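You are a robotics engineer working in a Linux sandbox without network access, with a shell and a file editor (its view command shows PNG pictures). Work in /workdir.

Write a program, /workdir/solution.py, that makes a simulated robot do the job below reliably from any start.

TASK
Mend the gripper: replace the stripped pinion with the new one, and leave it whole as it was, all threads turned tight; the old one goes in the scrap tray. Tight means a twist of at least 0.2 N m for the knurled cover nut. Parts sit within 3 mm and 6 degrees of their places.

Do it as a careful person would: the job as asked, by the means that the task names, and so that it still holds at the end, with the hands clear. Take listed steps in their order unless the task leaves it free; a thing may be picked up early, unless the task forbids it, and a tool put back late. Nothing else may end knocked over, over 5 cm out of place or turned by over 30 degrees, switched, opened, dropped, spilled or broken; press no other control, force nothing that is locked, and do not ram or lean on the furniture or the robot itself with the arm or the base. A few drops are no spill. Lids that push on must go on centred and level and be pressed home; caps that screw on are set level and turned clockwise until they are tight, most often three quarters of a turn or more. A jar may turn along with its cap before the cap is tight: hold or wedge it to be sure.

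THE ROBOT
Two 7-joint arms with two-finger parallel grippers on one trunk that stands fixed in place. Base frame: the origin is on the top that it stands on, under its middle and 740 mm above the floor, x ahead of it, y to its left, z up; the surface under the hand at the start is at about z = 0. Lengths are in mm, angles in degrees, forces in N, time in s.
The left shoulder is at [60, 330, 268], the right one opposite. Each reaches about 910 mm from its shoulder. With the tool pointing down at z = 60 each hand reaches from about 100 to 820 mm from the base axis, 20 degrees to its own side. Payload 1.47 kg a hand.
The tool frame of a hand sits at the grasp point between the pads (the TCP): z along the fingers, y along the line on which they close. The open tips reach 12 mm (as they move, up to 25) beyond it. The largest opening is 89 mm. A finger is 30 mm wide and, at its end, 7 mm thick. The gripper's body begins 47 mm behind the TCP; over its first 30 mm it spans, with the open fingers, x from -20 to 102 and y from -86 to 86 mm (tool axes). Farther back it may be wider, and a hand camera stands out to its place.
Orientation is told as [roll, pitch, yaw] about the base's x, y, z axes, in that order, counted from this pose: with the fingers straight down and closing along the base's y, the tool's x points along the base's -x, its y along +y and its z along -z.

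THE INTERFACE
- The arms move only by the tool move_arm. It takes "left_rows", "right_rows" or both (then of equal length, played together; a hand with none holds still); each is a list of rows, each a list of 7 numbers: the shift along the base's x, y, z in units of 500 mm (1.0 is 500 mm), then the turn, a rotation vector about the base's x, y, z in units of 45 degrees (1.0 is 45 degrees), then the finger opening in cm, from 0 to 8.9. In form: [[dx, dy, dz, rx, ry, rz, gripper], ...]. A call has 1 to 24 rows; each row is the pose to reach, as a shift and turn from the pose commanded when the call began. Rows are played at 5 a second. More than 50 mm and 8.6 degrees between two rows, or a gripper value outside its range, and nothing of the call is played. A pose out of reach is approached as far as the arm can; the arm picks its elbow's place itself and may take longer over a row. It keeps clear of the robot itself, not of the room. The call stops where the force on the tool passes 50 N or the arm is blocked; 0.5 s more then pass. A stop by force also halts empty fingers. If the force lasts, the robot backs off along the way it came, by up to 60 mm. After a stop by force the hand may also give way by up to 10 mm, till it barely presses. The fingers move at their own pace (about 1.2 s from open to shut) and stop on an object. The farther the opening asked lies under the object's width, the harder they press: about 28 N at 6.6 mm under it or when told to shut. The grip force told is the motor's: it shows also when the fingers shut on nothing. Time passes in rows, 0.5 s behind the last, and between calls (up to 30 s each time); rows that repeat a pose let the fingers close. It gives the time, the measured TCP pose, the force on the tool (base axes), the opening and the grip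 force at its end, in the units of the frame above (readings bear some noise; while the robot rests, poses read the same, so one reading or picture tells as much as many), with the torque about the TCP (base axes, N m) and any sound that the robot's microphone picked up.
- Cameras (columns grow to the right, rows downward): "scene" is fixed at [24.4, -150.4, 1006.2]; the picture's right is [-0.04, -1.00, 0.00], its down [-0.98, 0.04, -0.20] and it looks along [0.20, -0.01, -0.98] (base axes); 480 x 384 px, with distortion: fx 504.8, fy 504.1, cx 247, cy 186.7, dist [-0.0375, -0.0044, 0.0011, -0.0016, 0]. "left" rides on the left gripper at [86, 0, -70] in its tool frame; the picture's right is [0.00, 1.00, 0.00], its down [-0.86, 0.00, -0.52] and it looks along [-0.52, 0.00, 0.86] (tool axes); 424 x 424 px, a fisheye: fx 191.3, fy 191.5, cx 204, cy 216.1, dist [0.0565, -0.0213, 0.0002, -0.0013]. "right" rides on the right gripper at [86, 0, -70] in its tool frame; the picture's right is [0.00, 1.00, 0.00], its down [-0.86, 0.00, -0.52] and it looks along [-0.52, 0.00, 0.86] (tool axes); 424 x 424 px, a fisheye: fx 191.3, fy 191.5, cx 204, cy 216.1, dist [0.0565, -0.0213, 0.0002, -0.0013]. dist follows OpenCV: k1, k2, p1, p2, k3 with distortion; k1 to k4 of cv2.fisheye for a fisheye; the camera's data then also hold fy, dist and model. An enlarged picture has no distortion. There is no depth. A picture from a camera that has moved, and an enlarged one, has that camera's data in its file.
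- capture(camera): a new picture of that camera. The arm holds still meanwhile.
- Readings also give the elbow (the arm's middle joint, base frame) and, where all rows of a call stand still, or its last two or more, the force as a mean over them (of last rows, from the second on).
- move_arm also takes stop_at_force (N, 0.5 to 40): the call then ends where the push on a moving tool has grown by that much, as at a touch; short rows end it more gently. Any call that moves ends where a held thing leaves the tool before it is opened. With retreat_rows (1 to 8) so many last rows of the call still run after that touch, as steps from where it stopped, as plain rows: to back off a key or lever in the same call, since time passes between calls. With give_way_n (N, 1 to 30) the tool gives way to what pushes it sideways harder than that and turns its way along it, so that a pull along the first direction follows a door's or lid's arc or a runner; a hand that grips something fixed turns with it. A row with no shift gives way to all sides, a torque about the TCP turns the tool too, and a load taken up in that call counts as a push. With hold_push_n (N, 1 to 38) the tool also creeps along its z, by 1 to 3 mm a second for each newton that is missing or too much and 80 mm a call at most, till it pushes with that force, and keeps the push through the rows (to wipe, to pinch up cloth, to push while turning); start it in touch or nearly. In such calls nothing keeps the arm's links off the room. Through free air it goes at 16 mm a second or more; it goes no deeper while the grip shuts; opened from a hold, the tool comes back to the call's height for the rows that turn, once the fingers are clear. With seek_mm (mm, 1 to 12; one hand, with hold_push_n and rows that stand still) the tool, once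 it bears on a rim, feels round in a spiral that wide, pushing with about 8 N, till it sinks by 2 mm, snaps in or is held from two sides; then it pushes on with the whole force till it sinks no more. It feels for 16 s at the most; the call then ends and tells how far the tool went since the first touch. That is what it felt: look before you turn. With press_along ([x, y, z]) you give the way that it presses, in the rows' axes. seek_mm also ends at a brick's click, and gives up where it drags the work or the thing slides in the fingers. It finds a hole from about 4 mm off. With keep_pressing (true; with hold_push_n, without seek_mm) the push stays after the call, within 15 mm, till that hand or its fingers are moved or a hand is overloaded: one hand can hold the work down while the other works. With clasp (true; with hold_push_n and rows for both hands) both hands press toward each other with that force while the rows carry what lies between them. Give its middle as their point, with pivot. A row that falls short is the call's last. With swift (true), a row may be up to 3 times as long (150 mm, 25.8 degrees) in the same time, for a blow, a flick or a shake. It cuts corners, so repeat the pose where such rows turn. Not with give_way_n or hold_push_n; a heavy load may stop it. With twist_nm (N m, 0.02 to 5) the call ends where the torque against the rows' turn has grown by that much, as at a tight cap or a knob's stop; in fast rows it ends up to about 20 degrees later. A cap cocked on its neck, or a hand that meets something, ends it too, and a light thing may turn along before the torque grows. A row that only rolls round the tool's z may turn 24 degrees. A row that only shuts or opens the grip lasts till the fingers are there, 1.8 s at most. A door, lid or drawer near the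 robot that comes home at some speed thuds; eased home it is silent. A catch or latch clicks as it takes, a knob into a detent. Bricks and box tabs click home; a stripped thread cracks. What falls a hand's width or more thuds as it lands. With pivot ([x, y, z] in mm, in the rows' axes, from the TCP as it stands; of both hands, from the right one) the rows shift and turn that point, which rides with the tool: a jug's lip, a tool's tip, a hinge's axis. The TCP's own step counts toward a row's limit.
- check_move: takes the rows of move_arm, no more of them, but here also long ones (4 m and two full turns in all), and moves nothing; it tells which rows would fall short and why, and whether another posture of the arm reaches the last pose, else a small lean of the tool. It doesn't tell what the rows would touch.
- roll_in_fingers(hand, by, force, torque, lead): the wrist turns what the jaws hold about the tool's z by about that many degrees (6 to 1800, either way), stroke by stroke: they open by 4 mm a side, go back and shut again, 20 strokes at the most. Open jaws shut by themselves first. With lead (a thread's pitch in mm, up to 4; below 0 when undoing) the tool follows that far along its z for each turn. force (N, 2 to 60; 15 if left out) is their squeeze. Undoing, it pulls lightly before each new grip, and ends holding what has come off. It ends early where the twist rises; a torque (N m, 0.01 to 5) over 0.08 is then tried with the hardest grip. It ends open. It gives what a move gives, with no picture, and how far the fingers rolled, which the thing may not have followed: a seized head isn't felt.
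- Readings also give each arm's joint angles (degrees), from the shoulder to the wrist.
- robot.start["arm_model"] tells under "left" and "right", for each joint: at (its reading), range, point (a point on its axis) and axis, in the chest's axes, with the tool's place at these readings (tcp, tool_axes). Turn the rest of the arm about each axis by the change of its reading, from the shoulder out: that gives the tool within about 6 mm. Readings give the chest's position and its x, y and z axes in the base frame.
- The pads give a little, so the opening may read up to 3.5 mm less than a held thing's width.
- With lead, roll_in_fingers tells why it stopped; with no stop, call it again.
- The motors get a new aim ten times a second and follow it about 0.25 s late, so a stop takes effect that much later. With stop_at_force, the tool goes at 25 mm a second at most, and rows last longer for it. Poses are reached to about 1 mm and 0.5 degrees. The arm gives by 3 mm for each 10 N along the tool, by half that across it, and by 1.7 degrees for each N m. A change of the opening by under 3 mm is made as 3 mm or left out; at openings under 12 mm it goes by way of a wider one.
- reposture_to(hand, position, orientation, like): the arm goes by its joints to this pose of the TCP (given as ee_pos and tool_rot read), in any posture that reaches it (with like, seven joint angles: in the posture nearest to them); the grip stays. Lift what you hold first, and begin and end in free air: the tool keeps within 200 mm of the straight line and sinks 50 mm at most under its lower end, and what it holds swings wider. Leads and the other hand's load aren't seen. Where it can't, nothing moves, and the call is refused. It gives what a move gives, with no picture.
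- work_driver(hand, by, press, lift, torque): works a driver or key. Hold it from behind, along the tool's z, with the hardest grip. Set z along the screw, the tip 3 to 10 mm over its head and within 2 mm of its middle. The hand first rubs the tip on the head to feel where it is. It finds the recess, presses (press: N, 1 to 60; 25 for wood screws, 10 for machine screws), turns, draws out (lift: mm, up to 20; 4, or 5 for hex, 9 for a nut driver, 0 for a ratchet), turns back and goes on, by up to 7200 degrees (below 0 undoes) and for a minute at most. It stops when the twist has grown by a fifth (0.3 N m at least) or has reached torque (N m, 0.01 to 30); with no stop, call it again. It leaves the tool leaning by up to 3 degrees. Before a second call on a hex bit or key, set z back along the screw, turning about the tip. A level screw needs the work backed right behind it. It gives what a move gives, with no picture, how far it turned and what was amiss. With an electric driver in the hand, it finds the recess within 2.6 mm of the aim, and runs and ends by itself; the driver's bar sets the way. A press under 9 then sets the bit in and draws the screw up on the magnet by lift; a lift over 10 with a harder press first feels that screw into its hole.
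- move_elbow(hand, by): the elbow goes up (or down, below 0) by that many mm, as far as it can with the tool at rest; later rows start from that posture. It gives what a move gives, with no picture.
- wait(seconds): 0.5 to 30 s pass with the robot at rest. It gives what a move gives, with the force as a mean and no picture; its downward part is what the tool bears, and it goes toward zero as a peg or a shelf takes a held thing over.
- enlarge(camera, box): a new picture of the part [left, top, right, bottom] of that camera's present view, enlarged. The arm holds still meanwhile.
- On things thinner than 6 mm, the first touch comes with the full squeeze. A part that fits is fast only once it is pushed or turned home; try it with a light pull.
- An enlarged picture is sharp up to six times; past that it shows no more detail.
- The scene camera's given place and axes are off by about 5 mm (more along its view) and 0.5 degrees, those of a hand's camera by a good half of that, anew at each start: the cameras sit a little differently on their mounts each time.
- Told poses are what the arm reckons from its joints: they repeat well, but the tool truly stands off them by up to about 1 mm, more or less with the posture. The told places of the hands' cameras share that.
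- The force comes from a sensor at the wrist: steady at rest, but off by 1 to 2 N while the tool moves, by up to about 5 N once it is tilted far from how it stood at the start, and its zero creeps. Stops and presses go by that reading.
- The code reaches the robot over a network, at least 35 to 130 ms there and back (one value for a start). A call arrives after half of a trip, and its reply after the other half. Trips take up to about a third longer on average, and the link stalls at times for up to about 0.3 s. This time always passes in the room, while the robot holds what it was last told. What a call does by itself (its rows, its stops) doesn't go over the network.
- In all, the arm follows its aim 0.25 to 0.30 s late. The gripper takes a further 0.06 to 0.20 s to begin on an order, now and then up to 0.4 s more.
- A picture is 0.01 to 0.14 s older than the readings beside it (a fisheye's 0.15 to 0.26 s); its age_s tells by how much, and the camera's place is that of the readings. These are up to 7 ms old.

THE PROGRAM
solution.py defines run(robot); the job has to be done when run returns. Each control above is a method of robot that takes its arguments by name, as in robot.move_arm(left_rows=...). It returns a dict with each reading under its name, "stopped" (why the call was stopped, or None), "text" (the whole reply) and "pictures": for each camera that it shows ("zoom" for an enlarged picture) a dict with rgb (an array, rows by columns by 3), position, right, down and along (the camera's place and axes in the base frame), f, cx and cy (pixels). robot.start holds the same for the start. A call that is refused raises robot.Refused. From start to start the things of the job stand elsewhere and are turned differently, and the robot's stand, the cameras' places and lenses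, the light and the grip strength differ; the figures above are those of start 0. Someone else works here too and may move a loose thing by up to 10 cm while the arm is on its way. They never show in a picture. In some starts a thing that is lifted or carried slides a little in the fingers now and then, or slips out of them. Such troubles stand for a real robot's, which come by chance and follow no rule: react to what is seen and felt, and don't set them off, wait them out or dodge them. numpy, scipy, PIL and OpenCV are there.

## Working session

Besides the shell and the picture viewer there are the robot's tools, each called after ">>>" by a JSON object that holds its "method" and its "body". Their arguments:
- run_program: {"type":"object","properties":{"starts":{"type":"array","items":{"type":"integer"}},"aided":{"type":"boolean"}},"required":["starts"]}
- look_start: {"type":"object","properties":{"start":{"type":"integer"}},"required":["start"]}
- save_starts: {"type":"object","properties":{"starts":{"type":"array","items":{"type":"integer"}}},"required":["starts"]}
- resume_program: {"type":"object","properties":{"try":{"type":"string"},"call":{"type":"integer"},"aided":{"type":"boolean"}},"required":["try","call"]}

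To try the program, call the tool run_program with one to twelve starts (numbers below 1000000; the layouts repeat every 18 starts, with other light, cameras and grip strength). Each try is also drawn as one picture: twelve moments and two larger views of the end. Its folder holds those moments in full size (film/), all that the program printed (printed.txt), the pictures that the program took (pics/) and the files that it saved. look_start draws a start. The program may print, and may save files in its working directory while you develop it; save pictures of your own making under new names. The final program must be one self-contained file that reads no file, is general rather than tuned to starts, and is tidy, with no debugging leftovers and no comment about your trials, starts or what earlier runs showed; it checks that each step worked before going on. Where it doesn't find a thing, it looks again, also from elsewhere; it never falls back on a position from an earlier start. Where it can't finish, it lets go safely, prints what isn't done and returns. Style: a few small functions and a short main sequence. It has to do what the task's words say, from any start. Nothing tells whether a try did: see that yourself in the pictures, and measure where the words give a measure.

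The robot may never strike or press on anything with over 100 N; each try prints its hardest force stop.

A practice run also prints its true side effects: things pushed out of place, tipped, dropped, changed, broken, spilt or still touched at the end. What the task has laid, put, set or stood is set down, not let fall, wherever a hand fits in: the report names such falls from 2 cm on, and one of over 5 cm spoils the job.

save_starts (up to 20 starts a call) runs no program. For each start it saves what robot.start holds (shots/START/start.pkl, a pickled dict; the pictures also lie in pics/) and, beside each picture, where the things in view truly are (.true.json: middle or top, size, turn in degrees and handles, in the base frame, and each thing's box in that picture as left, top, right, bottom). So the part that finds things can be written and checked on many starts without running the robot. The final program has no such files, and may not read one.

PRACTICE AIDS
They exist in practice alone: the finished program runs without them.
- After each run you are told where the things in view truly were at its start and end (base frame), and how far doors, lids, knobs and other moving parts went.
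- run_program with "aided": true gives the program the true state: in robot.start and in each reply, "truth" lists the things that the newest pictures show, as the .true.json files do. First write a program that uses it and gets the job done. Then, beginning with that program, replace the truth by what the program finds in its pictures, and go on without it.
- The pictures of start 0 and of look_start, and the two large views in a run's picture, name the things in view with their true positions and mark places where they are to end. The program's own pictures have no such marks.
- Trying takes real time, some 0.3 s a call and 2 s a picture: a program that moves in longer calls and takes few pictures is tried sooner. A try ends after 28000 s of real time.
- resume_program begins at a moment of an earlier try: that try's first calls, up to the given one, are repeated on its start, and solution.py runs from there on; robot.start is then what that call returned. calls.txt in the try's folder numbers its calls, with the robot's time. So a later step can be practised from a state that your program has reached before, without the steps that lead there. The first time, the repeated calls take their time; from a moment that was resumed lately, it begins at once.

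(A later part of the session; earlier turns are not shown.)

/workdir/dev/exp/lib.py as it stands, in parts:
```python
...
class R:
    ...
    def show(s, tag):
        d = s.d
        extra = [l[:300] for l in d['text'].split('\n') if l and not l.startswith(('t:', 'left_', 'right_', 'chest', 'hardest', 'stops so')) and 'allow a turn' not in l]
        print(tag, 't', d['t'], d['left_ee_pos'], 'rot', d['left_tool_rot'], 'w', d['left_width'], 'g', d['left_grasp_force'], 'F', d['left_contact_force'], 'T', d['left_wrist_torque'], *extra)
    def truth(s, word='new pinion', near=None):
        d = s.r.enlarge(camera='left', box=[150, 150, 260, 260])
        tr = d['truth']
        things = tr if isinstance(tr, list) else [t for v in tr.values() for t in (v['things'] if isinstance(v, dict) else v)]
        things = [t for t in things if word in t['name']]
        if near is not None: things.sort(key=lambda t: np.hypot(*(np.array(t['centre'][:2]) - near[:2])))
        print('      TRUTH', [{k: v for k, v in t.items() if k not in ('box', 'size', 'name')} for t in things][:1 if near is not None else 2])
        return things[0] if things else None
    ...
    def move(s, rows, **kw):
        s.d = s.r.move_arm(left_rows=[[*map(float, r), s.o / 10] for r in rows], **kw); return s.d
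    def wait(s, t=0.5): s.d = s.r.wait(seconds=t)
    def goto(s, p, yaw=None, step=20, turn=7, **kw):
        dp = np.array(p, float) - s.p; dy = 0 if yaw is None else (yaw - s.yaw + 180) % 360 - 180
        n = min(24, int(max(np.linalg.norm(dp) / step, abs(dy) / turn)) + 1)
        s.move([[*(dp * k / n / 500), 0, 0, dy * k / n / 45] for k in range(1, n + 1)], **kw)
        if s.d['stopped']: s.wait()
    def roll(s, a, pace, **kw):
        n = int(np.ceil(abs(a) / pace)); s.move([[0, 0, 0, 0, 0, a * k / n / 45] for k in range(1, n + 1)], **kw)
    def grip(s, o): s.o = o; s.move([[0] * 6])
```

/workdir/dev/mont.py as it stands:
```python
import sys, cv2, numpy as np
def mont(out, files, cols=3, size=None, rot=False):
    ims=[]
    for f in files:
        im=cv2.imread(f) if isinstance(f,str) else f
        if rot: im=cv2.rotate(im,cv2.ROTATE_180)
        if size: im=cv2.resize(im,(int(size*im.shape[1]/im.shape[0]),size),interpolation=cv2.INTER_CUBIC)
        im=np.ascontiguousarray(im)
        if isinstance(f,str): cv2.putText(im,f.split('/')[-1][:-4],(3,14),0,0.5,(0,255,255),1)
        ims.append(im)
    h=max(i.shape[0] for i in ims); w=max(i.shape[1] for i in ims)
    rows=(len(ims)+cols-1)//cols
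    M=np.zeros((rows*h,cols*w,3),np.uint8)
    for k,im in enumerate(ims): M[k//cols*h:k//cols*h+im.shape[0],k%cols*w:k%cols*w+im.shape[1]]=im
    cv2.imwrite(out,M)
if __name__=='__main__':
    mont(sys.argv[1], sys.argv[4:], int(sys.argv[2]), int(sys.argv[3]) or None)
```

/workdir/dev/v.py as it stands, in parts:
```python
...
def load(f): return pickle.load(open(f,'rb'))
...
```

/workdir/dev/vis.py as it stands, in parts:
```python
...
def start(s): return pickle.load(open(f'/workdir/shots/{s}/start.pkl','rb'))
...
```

>>> {"method": "resume_program", "body": {"try": "025_start0", "call": 481, "aided": true}}

```text
start 0: the program ran to its end; ended at 579 s after 21 calls; force stops 0; side effects: none; picture: runs/028_start0/film.png
truly, at the start (base frame, mm): gripper jaw middle [298.0, -152.0, 105.0], turned -90.0 degrees; gripper jaw middle [312.0, -208.0, 105.0], turned 90.0 degrees; new pinion middle [329.0, -365.0, 13.0], turned 102.0 degrees; gear cover middle [305.0, -180.0, 91.0], turned -90.0 degrees; knurled cover nut middle [258.0, -180.0, 93.0], turned -90.0 degrees; knurled cover nut middle [352.0, -180.0, 93.0], turned -90.0 degrees; stripped pinion middle [305.0, -180.0, 83.0], turned -90.0 degrees; scrap top [227.0, -1.0, 4.0], turned -79.0 degrees; leaflet middle [520.0, -124.0, 133.0], turned -90.0 degrees; scrap tray middle [227.0, -1.0, 14.0], turned -79.0 degrees
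truly, at the end (base frame, mm): gripper jaw middle [298.0, -152.0, 105.0], turned -90.0 degrees; gripper jaw middle [312.0, -208.0, 105.0], turned 90.0 degrees; new pinion middle [305.0, -180.0, 83.0], turned 136.0 degrees; gear cover middle [305.0, -181.0, 91.0], turned -90.0 degrees; knurled cover nut middle [170.0, -113.0, 8.0], turned 78.0 degrees; knurled cover nut middle [425.0, 201.0, 8.0], turned 174.0 degrees; stripped pinion middle [227.0, -4.0, 17.0], turned -128.0 degrees; scrap top [227.0, -1.0, 4.0], turned -79.0 degrees; scrap tray middle [227.0, -1.0, 14.0], turned -79.0 degrees; leaflet middle [520.0, -124.0, 133.0], turned -90.0 degrees
start t 539.7 [131.6, -98.9, 78.9] rot [0.0, 0.1, 97.4] w 35.6 g 0.2 F [0.5, 0.8, -0.7] T [-0.13, 0.08, 0.0]
      TRUTH [{'centre': [132.0, -100.0, 8.0], 'yaw': 135.0, 'tilt': 180, 'foot_top_z': [0.0, 15.0]}]
gripped t 544.3 [132.1, -99.7, 29.2] rot [0.0, 0.1, 97.4] w 25.7 g 28.1 F [0.7, 0.7, -0.3] T [-0.1, 0.08, -0.01]
over t 550.3 [257.1, -179.5, 129.8] rot [0.0, 0.1, 97.4] w 0.0 g 22.9 F [0.1, 0.3, -0.8] T [-0.05, 0.02, -0.01]
      TRUTH [{'centre': [170.0, -113.0, 8.0], 'yaw': 78.0, 'tilt': 0, 'foot_top_z': [0.0, 15.0]}]
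touch t 554.6 [257.8, -179.9, 118.7] rot [0.0, 0.1, 97.4] w 0.0 g 22.5 F [0.4, 0.6, -0.3] T [-0.08, 0.06, -0.01]
      TRUTH [{'centre': [170.0, -113.0, 8.0], 'yaw': 78.0, 'tilt': 0, 'foot_top_z': [0.0, 15.0]}]
seek t 572.1 [254.3, -180.0, 118.7] rot [0.0, 0.5, 97.3] w 0.0 g 23.2 F [1.0, -1.6, 4.3] T [-0.09, 0.06, -0.02] the left tool went since the first touch: [-4.0, 0.8, 0.0]
      TRUTH [{'centre': [170.0, -113.0, 8.0], 'yaw': 78.0, 'tilt': 0, 'foot_top_z': [0.0, 15.0]}]
turned t 576.4 [254.5, -178.6, 118.8] rot [-0.1, -0.1, 7.3] w 0.0 g 22.3 F [1.9, 2.2, 6.0] T [-0.02, 0.0, 0.0]
      TRUTH [{'centre': [170.0, -113.0, 8.0], 'yaw': 78.0, 'tilt': 0, 'foot_top_z': [0.0, 15.0]}]
pull t 578.6 [254.3, -178.9, 124.6] rot [0.0, 0.0, 7.2] w 0.0 g 22.7 F [0.4, 0.4, -0.8] T [-0.06, 0.05, -0.01]
      TRUTH [{'centre': [170.0, -113.0, 8.0], 'yaw': 78.0, 'tilt': 0, 'foot_top_z': [0.0, 15.0]}]
```

```bash
cd /workdir; cat dev/exp/lib.py - > solution.py <<'EOF'

def run(robot):
    r = R(robot, 36); r.show('start')
    for k in range(3):
        n = r.truth('cover nut', r.p)
        c = np.array(n['centre'], float)
        r.goto([c[0], c[1], 60]); r.goto([c[0], c[1], 29], step=6); r.goto([c[0], c[1], 29]); r.grip(0); r.show('gripped')
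        r.goto([c[0], c[1], 45], step=25)
        for p in ([150, -130, 45], [130, -60, 45], [150, -150, 45], [150, -150, 135], [258, -180, 135]):
            r.goto(p, step=20)
            if r.d['left_width'] < 10: break
        if r.d['left_width'] > 10: break
        r.show('slipped'); r.grip(36); r.goto(r.p + [0, 0, 40])
    r.goto([258, -180, 135]); r.goto([258, -180, 130]); r.show('over')
    r.truth('cover nut', r.p)
    r.goto([258, -180, 110], step=1.2, stop_at_force=5); r.show('touch'); r.truth('cover nut', r.p)
    r.move([[0] * 6] * 2, hold_push_n=5, seek_mm=4); r.show('seek'); r.wait(); r.truth('cover nut', r.p)
    r.roll(-90, 7); r.show('turned'); r.truth('cover nut', r.p)
    r.goto(r.p + [0, 0, 9], step=1.2, stop_at_force=8); r.show('pull'); r.truth('cover nut', r.p)
EOF
```

```text
(no output)
```

>>> {"method": "resume_program", "body": {"try": "025_start0", "call": 481, "aided": true}}

```text
start 0: the program ran to its end; ended at 572 s after 24 calls; force stops 0; side effects: gr nut0 is still touched; picture: runs/029_start0/film.png
truly, at the start (base frame, mm): gripper jaw middle [298.0, -152.0, 105.0], turned -90.0 degrees; gripper jaw middle [312.0, -208.0, 105.0], turned 90.0 degrees; new pinion middle [329.0, -365.0, 13.0], turned 102.0 degrees; gear cover middle [305.0, -180.0, 91.0], turned -90.0 degrees; knurled cover nut middle [258.0, -180.0, 93.0], turned -90.0 degrees; knurled cover nut middle [352.0, -180.0, 93.0], turned -90.0 degrees; stripped pinion middle [305.0, -180.0, 83.0], turned -90.0 degrees; scrap top [227.0, -1.0, 4.0], turned -79.0 degrees; leaflet middle [520.0, -124.0, 133.0], turned -90.0 degrees; scrap tray middle [227.0, -1.0, 14.0], turned -79.0 degrees
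truly, at the end (base frame, mm): gripper jaw middle [298.0, -152.0, 105.0], turned -90.0 degrees; gripper jaw middle [312.0, -208.0, 105.0], turned 90.0 degrees; gear cover middle [305.0, -180.0, 91.0], turned -90.0 degrees; knurled cover nut middle [256.0, -179.0, 102.0], turned 44.0 degrees; knurled cover nut middle [425.0, 201.0, 8.0], turned 174.0 degrees; stripped pinion middle [227.0, -4.0, 17.0], turned -128.0 degrees; scrap top [227.0, -1.0, 4.0], turned -79.0 degrees; scrap tray middle [227.0, -1.0, 14.0], turned -79.0 degrees; leaflet middle [520.0, -124.0, 133.0], turned -90.0 degrees
start t 539.7 [131.6, -98.9, 78.9] rot [0.0, 0.1, 97.4] w 35.6 g 0.2 F [0.5, 0.8, -0.7] T [-0.13, 0.08, 0.0]
      TRUTH [{'centre': [132.0, -100.0, 8.0], 'yaw': 135.0, 'tilt': 180, 'foot_top_z': [0.0, 15.0]}]
gripped t 544.3 [132.1, -99.7, 29.2] rot [0.0, 0.1, 97.4] w 25.7 g 28.1 F [0.7, 0.7, -0.3] T [-0.1, 0.08, -0.01]
over t 554.1 [257.8, -180.2, 130.9] rot [0.0, 0.1, 97.4] w 25.7 g 28.1 F [0.2, 0.6, -1.1] T [-0.1, 0.03, 0.0]
      TRUTH [{'centre': [257.0, -180.0, 109.0], 'yaw': 135.0, 'tilt': 180, 'foot_top_z': [102.0, 117.0]}]
touch t 559.3 [257.9, -179.8, 114.7] rot [0.1, 0.1, 97.4] w 25.7 g 27.4 F [0.5, 0.6, -0.3] T [-0.08, 0.1, -0.01]
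      TRUTH [{'centre': [258.0, -180.0, 93.0], 'yaw': 135.0, 'tilt': 180, 'foot_top_z': [86.0, 101.0]}]
seek t 565.3 [257.8, -178.6, 114.7] rot [-0.1, 1.3, 97.4] w 25.7 g 27.6 F [1.0, 0.0, 0.1] T [-0.07, 0.02, 0.0] the left tool went since the first touch: [-0.3, 1.5, -0.1] stopped in row 2 (left hand): it sank and bears again, or is held from two sides; the commanded pose is now the measured one
      TRUTH [{'centre': [258.0, -179.0, 93.0], 'yaw': 134.0, 'tilt': 180, 'foot_top_z': [86.0, 101.0]}]
turned t 569.6 [258.2, -179.1, 114.7] rot [0.0, 1.1, 7.3] w 25.7 g 27.8 F [2.5, -0.3, -0.8] T [-0.09, -0.02, -0.01]
      TRUTH [{'centre': [258.0, -179.0, 93.0], 'yaw': 44.0, 'tilt': 180, 'foot_top_z': [86.0, 101.0]}]
pull t 572.0 [256.5, -179.0, 123.6] rot [0.0, 1.2, 7.3] w 25.7 g 27.6 F [0.7, 0.7, -1.1] T [-0.1, 0.11, -0.01]
      TRUTH [{'centre': [256.0, -179.0, 102.0], 'yaw': 44.0, 'tilt': 180, 'foot_top_z': [95.0, 110.0]}]
```

```bash
cd /workdir; cat > /tmp/st.py <<'EOF'
import glob, re, pickle, numpy as np, collections
D = collections.defaultdict(list)
for f in sorted(glob.glob('/workdir/runs/02[4-7]_start*/log.txt')):
    for l in open(f):
        m = re.match(r'FIT (\w+) (.*) guess .*-> \[(.*)\] \S+ score (\S+) TRUE \[(.*)\] top (\S+) yaw \S+ tilt (\S+)', l)
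        if not m: continue
        o = pickle.load(open(f.replace('log.txt', m[1] + '.pkl'), 'rb'))['options']
        p = np.array(m[3].split(), float); t = np.array(m[5].split(','), float)
        ok = np.hypot(*(p[:2] - t)) < 3 and abs(p[2] - float(m[6])) < 4 and float(m[7]) < 5
        D[(m[2], o['reach'], o['depth'], ok)].append(float(m[4]))
for k in sorted(D): v = np.sort(D[k]); print(k, len(v), v[:6], np.median(v), v[-4:])
EOF
python3 /tmp/st.py; python3 dev/mont.py /tmp/m.png 4 300 runs/025_start0/fit035.jpg runs/025_start0/fit036.jpg runs/025_start0/fit037.jpg runs/025_start0/fit038.jpg runs/025_start1/fit044.jpg runs/025_start8/fit016.jpg runs/025_start8/fit019.jpg runs/025_start8/fit010.jpg
```

```text
('closed gearbox', 10, 6, np.False_) 57 [0.51 0.56 0.64 0.66 0.66 0.66] 0.69 [0.74 0.74 0.74 0.74]
('closed gearbox', 10, 6, True) 39 [0.64 0.64 0.64 0.64 0.66 0.66] 0.69 [0.73 0.74 0.74 0.74]
('cover', 4, 8, np.False_) 1 [0.34] 0.34 [0.34]
('cover', 4, 8, True) 19 [0.72 0.73 0.73 0.73 0.73 0.74] 0.74 [0.76 0.76 0.77 0.79]
('cover', 4, 14, True) 19 [0.54 0.54 0.54 0.56 0.56 0.56] 0.57 [0.6  0.61 0.61 0.62]
('cover', 5, 0.0, True) 46 [0.56 0.58 0.59 0.6  0.6  0.6 ] 0.66 [0.76 0.76 0.77 0.77]
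('cover', 10, 0.0, True) 23 [0.64 0.65 0.66 0.66 0.66 0.67] 0.69 [0.74 0.76 0.78 0.78]
('cover', 16, 0.0, np.False_) 6 [0.03 0.07 0.11 0.12 0.14 0.17] 0.11499999999999999 [0.11 0.12 0.14 0.17]
('cover', 16, 0.0, True) 47 [0.33 0.6  0.62 0.62 0.64 0.65] 0.7 [0.81 0.81 0.81 0.82]
('new pinion', 4, 8, True) 19 [0.49 0.52 0.57 0.57 0.59 0.6 ] 0.64 [0.74 0.76 0.76 0.78]
('new pinion', 4, 14, True) 19 [0.67 0.67 0.67 0.67 0.67 0.67] 0.68 [0.71 0.72 0.73 0.74]
('new pinion', 5, 0.0, np.False_) 5 [0.02 0.7  0.7  0.72 0.75] 0.7 [0.7  0.7  0.72 0.75]
('new pinion', 5, 0.0, True) 24 [0.72 0.72 0.73 0.73 0.73 0.74] 0.74 [0.76 0.77 0.77 0.8 ]
('new pinion', 10, 0.0, np.False_) 4 [0.68 0.69 0.71 0.75] 0.7 [0.68 0.69 0.71 0.75]
('new pinion', 10, 0.0, True) 4 [0.72 0.73 0.74 0.75] 0.735 [0.72 0.73 0.74 0.75]
('new pinion', 16, 0.0, np.False_) 6 [0.09 0.71 0.71 0.74 0.75 0.77] 0.725 [0.71 0.74 0.75 0.77]
('new pinion', 16, 0.0, True) 26 [0.72 0.73 0.73 0.73 0.73 0.73] 0.75 [0.78 0.78 0.78 0.78]
('nut', 4, 8, np.False_) 1 [0.51] 0.51 [0.51]
('nut', 4, 8, True) 36 [0.48 0.49 0.5  0.5  0.5  0.51] 0.555 [0.61 0.61 0.64 0.68]
('nut', 4, 14, np.False_) 3 [0.02 0.04 0.06] 0.04 [0.02 0.04 0.06]
('nut', 4, 14, True) 46 [0.56 0.56 0.56 0.57 0.57 0.57] 0.645 [0.73 0.74 0.74 0.77]
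('nut', 5, 0.0, False) 5 [0.27 0.28 0.33 0.34 0.34] 0.33 [0.28 0.33 0.34 0.34]
('nut', 5, 0.0, True) 107 [0.57 0.58 0.58 0.59 0.59 0.59] 0.63 [0.75 0.75 0.75 0.78]
('nut', 10, 0.0, True) 48 [0.57 0.57 0.58 0.59 0.59 0.59] 0.645 [0.74 0.74 0.76 0.76]
('nut', 16, 0.0, np.False_) 14 [0.   0.01 0.02 0.04 0.06 0.11] 0.155 [0.38 0.4  0.43 0.46]
('nut', 16, 0.0, True) 108 [0.55 0.56 0.56 0.58 0.58 0.58] 0.69 [0.75 0.75 0.76 0.8 ]
('stripped pinion', 5, 0.0, True) 22 [0.53 0.54 0.54 0.55 0.55 0.56] 0.57 [0.59 0.59 0.59 0.59]
('stripped pinion', 10, 0.0, True) 22 [0.53 0.53 0.54 0.55 0.55 0.56] 0.57 [0.6  0.6  0.61 0.64]
('stripped pinion', 16, 0.0, True) 22 [0.51 0.52 0.52 0.52 0.52 0.53] 0.53 [0.55 0.55 0.55 0.56]
```

View /tmp/m.png

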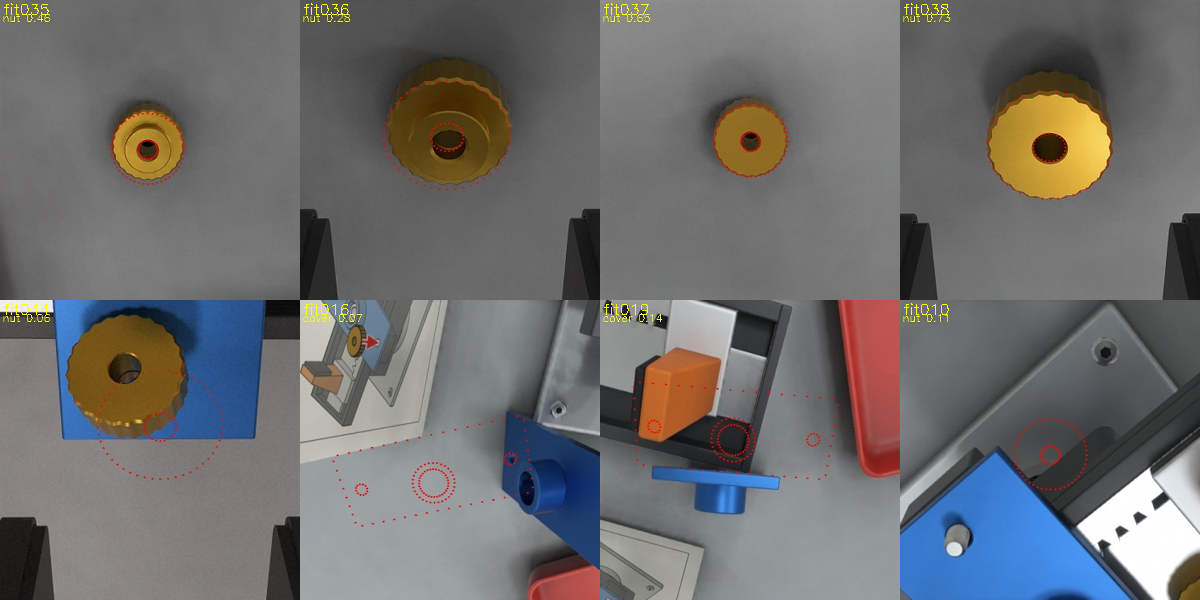

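```bash
cd /workdir/dev; cp -r src src_bak_027; python3 - <<'EOF'
import pickle, numpy as np
s = pickle.load(open('/workdir/shots/0/start.pkl','rb'))
m = s['arm_model']['left']
for k in m: print(k, np.round(np.array(m[k]),1).tolist())
p = pickle.load(open('/workdir/runs/027_start12/fit001.pkl','rb'))['pic']; print(p['rgb'].shape, p['f'])
EOF
```

```text
at [48.6, -4.8, 5.8, 96.3, 0.5, 88.6, -125.6]
range [[-175.0, 175.0], [-116.0, 118.0], [-175.0, 175.0], [-3.0, 181.0], [-175.0, 175.0], [-95.0, 178.0], [-175.0, 175.0]]
point [[60.0, 330.0, 0.0], [60.0, 330.0, 0.0], [43.7, 348.4, 292.0], [74.2, 305.9, 296.4], [274.3, 25.7, 365.1], [274.3, 25.7, 365.1], [318.6, -36.1, 268.0]]
axis [[0.0, 0.0, -1.0], [0.7, 0.7, 0.0], [0.1, -0.1, -1.0], [0.8, 0.6, 0.0], [-0.6, 0.8, 0.0], [0.8, 0.6, 0.0], [0.0, -0.0, 1.0]]
Traceback (most recent call last):
    return bound(*args, **kwds)
numpy._core._exceptions._UFuncOutputCastingError: Cannot cast ufunc 'multiply' output from dtype('float64') to dtype('bool') with casting rule 'same_kind'

During handling of the above exception, another exception occurred:

Traceback (most recent call last):
  File "<stdin>", line 4, in <module>
numpy._core._exceptions._UFuncOutputCastingError: Cannot cast ufunc 'multiply' output from dtype('float64') to dtype('bool') with casting rule 'same_kind'
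```

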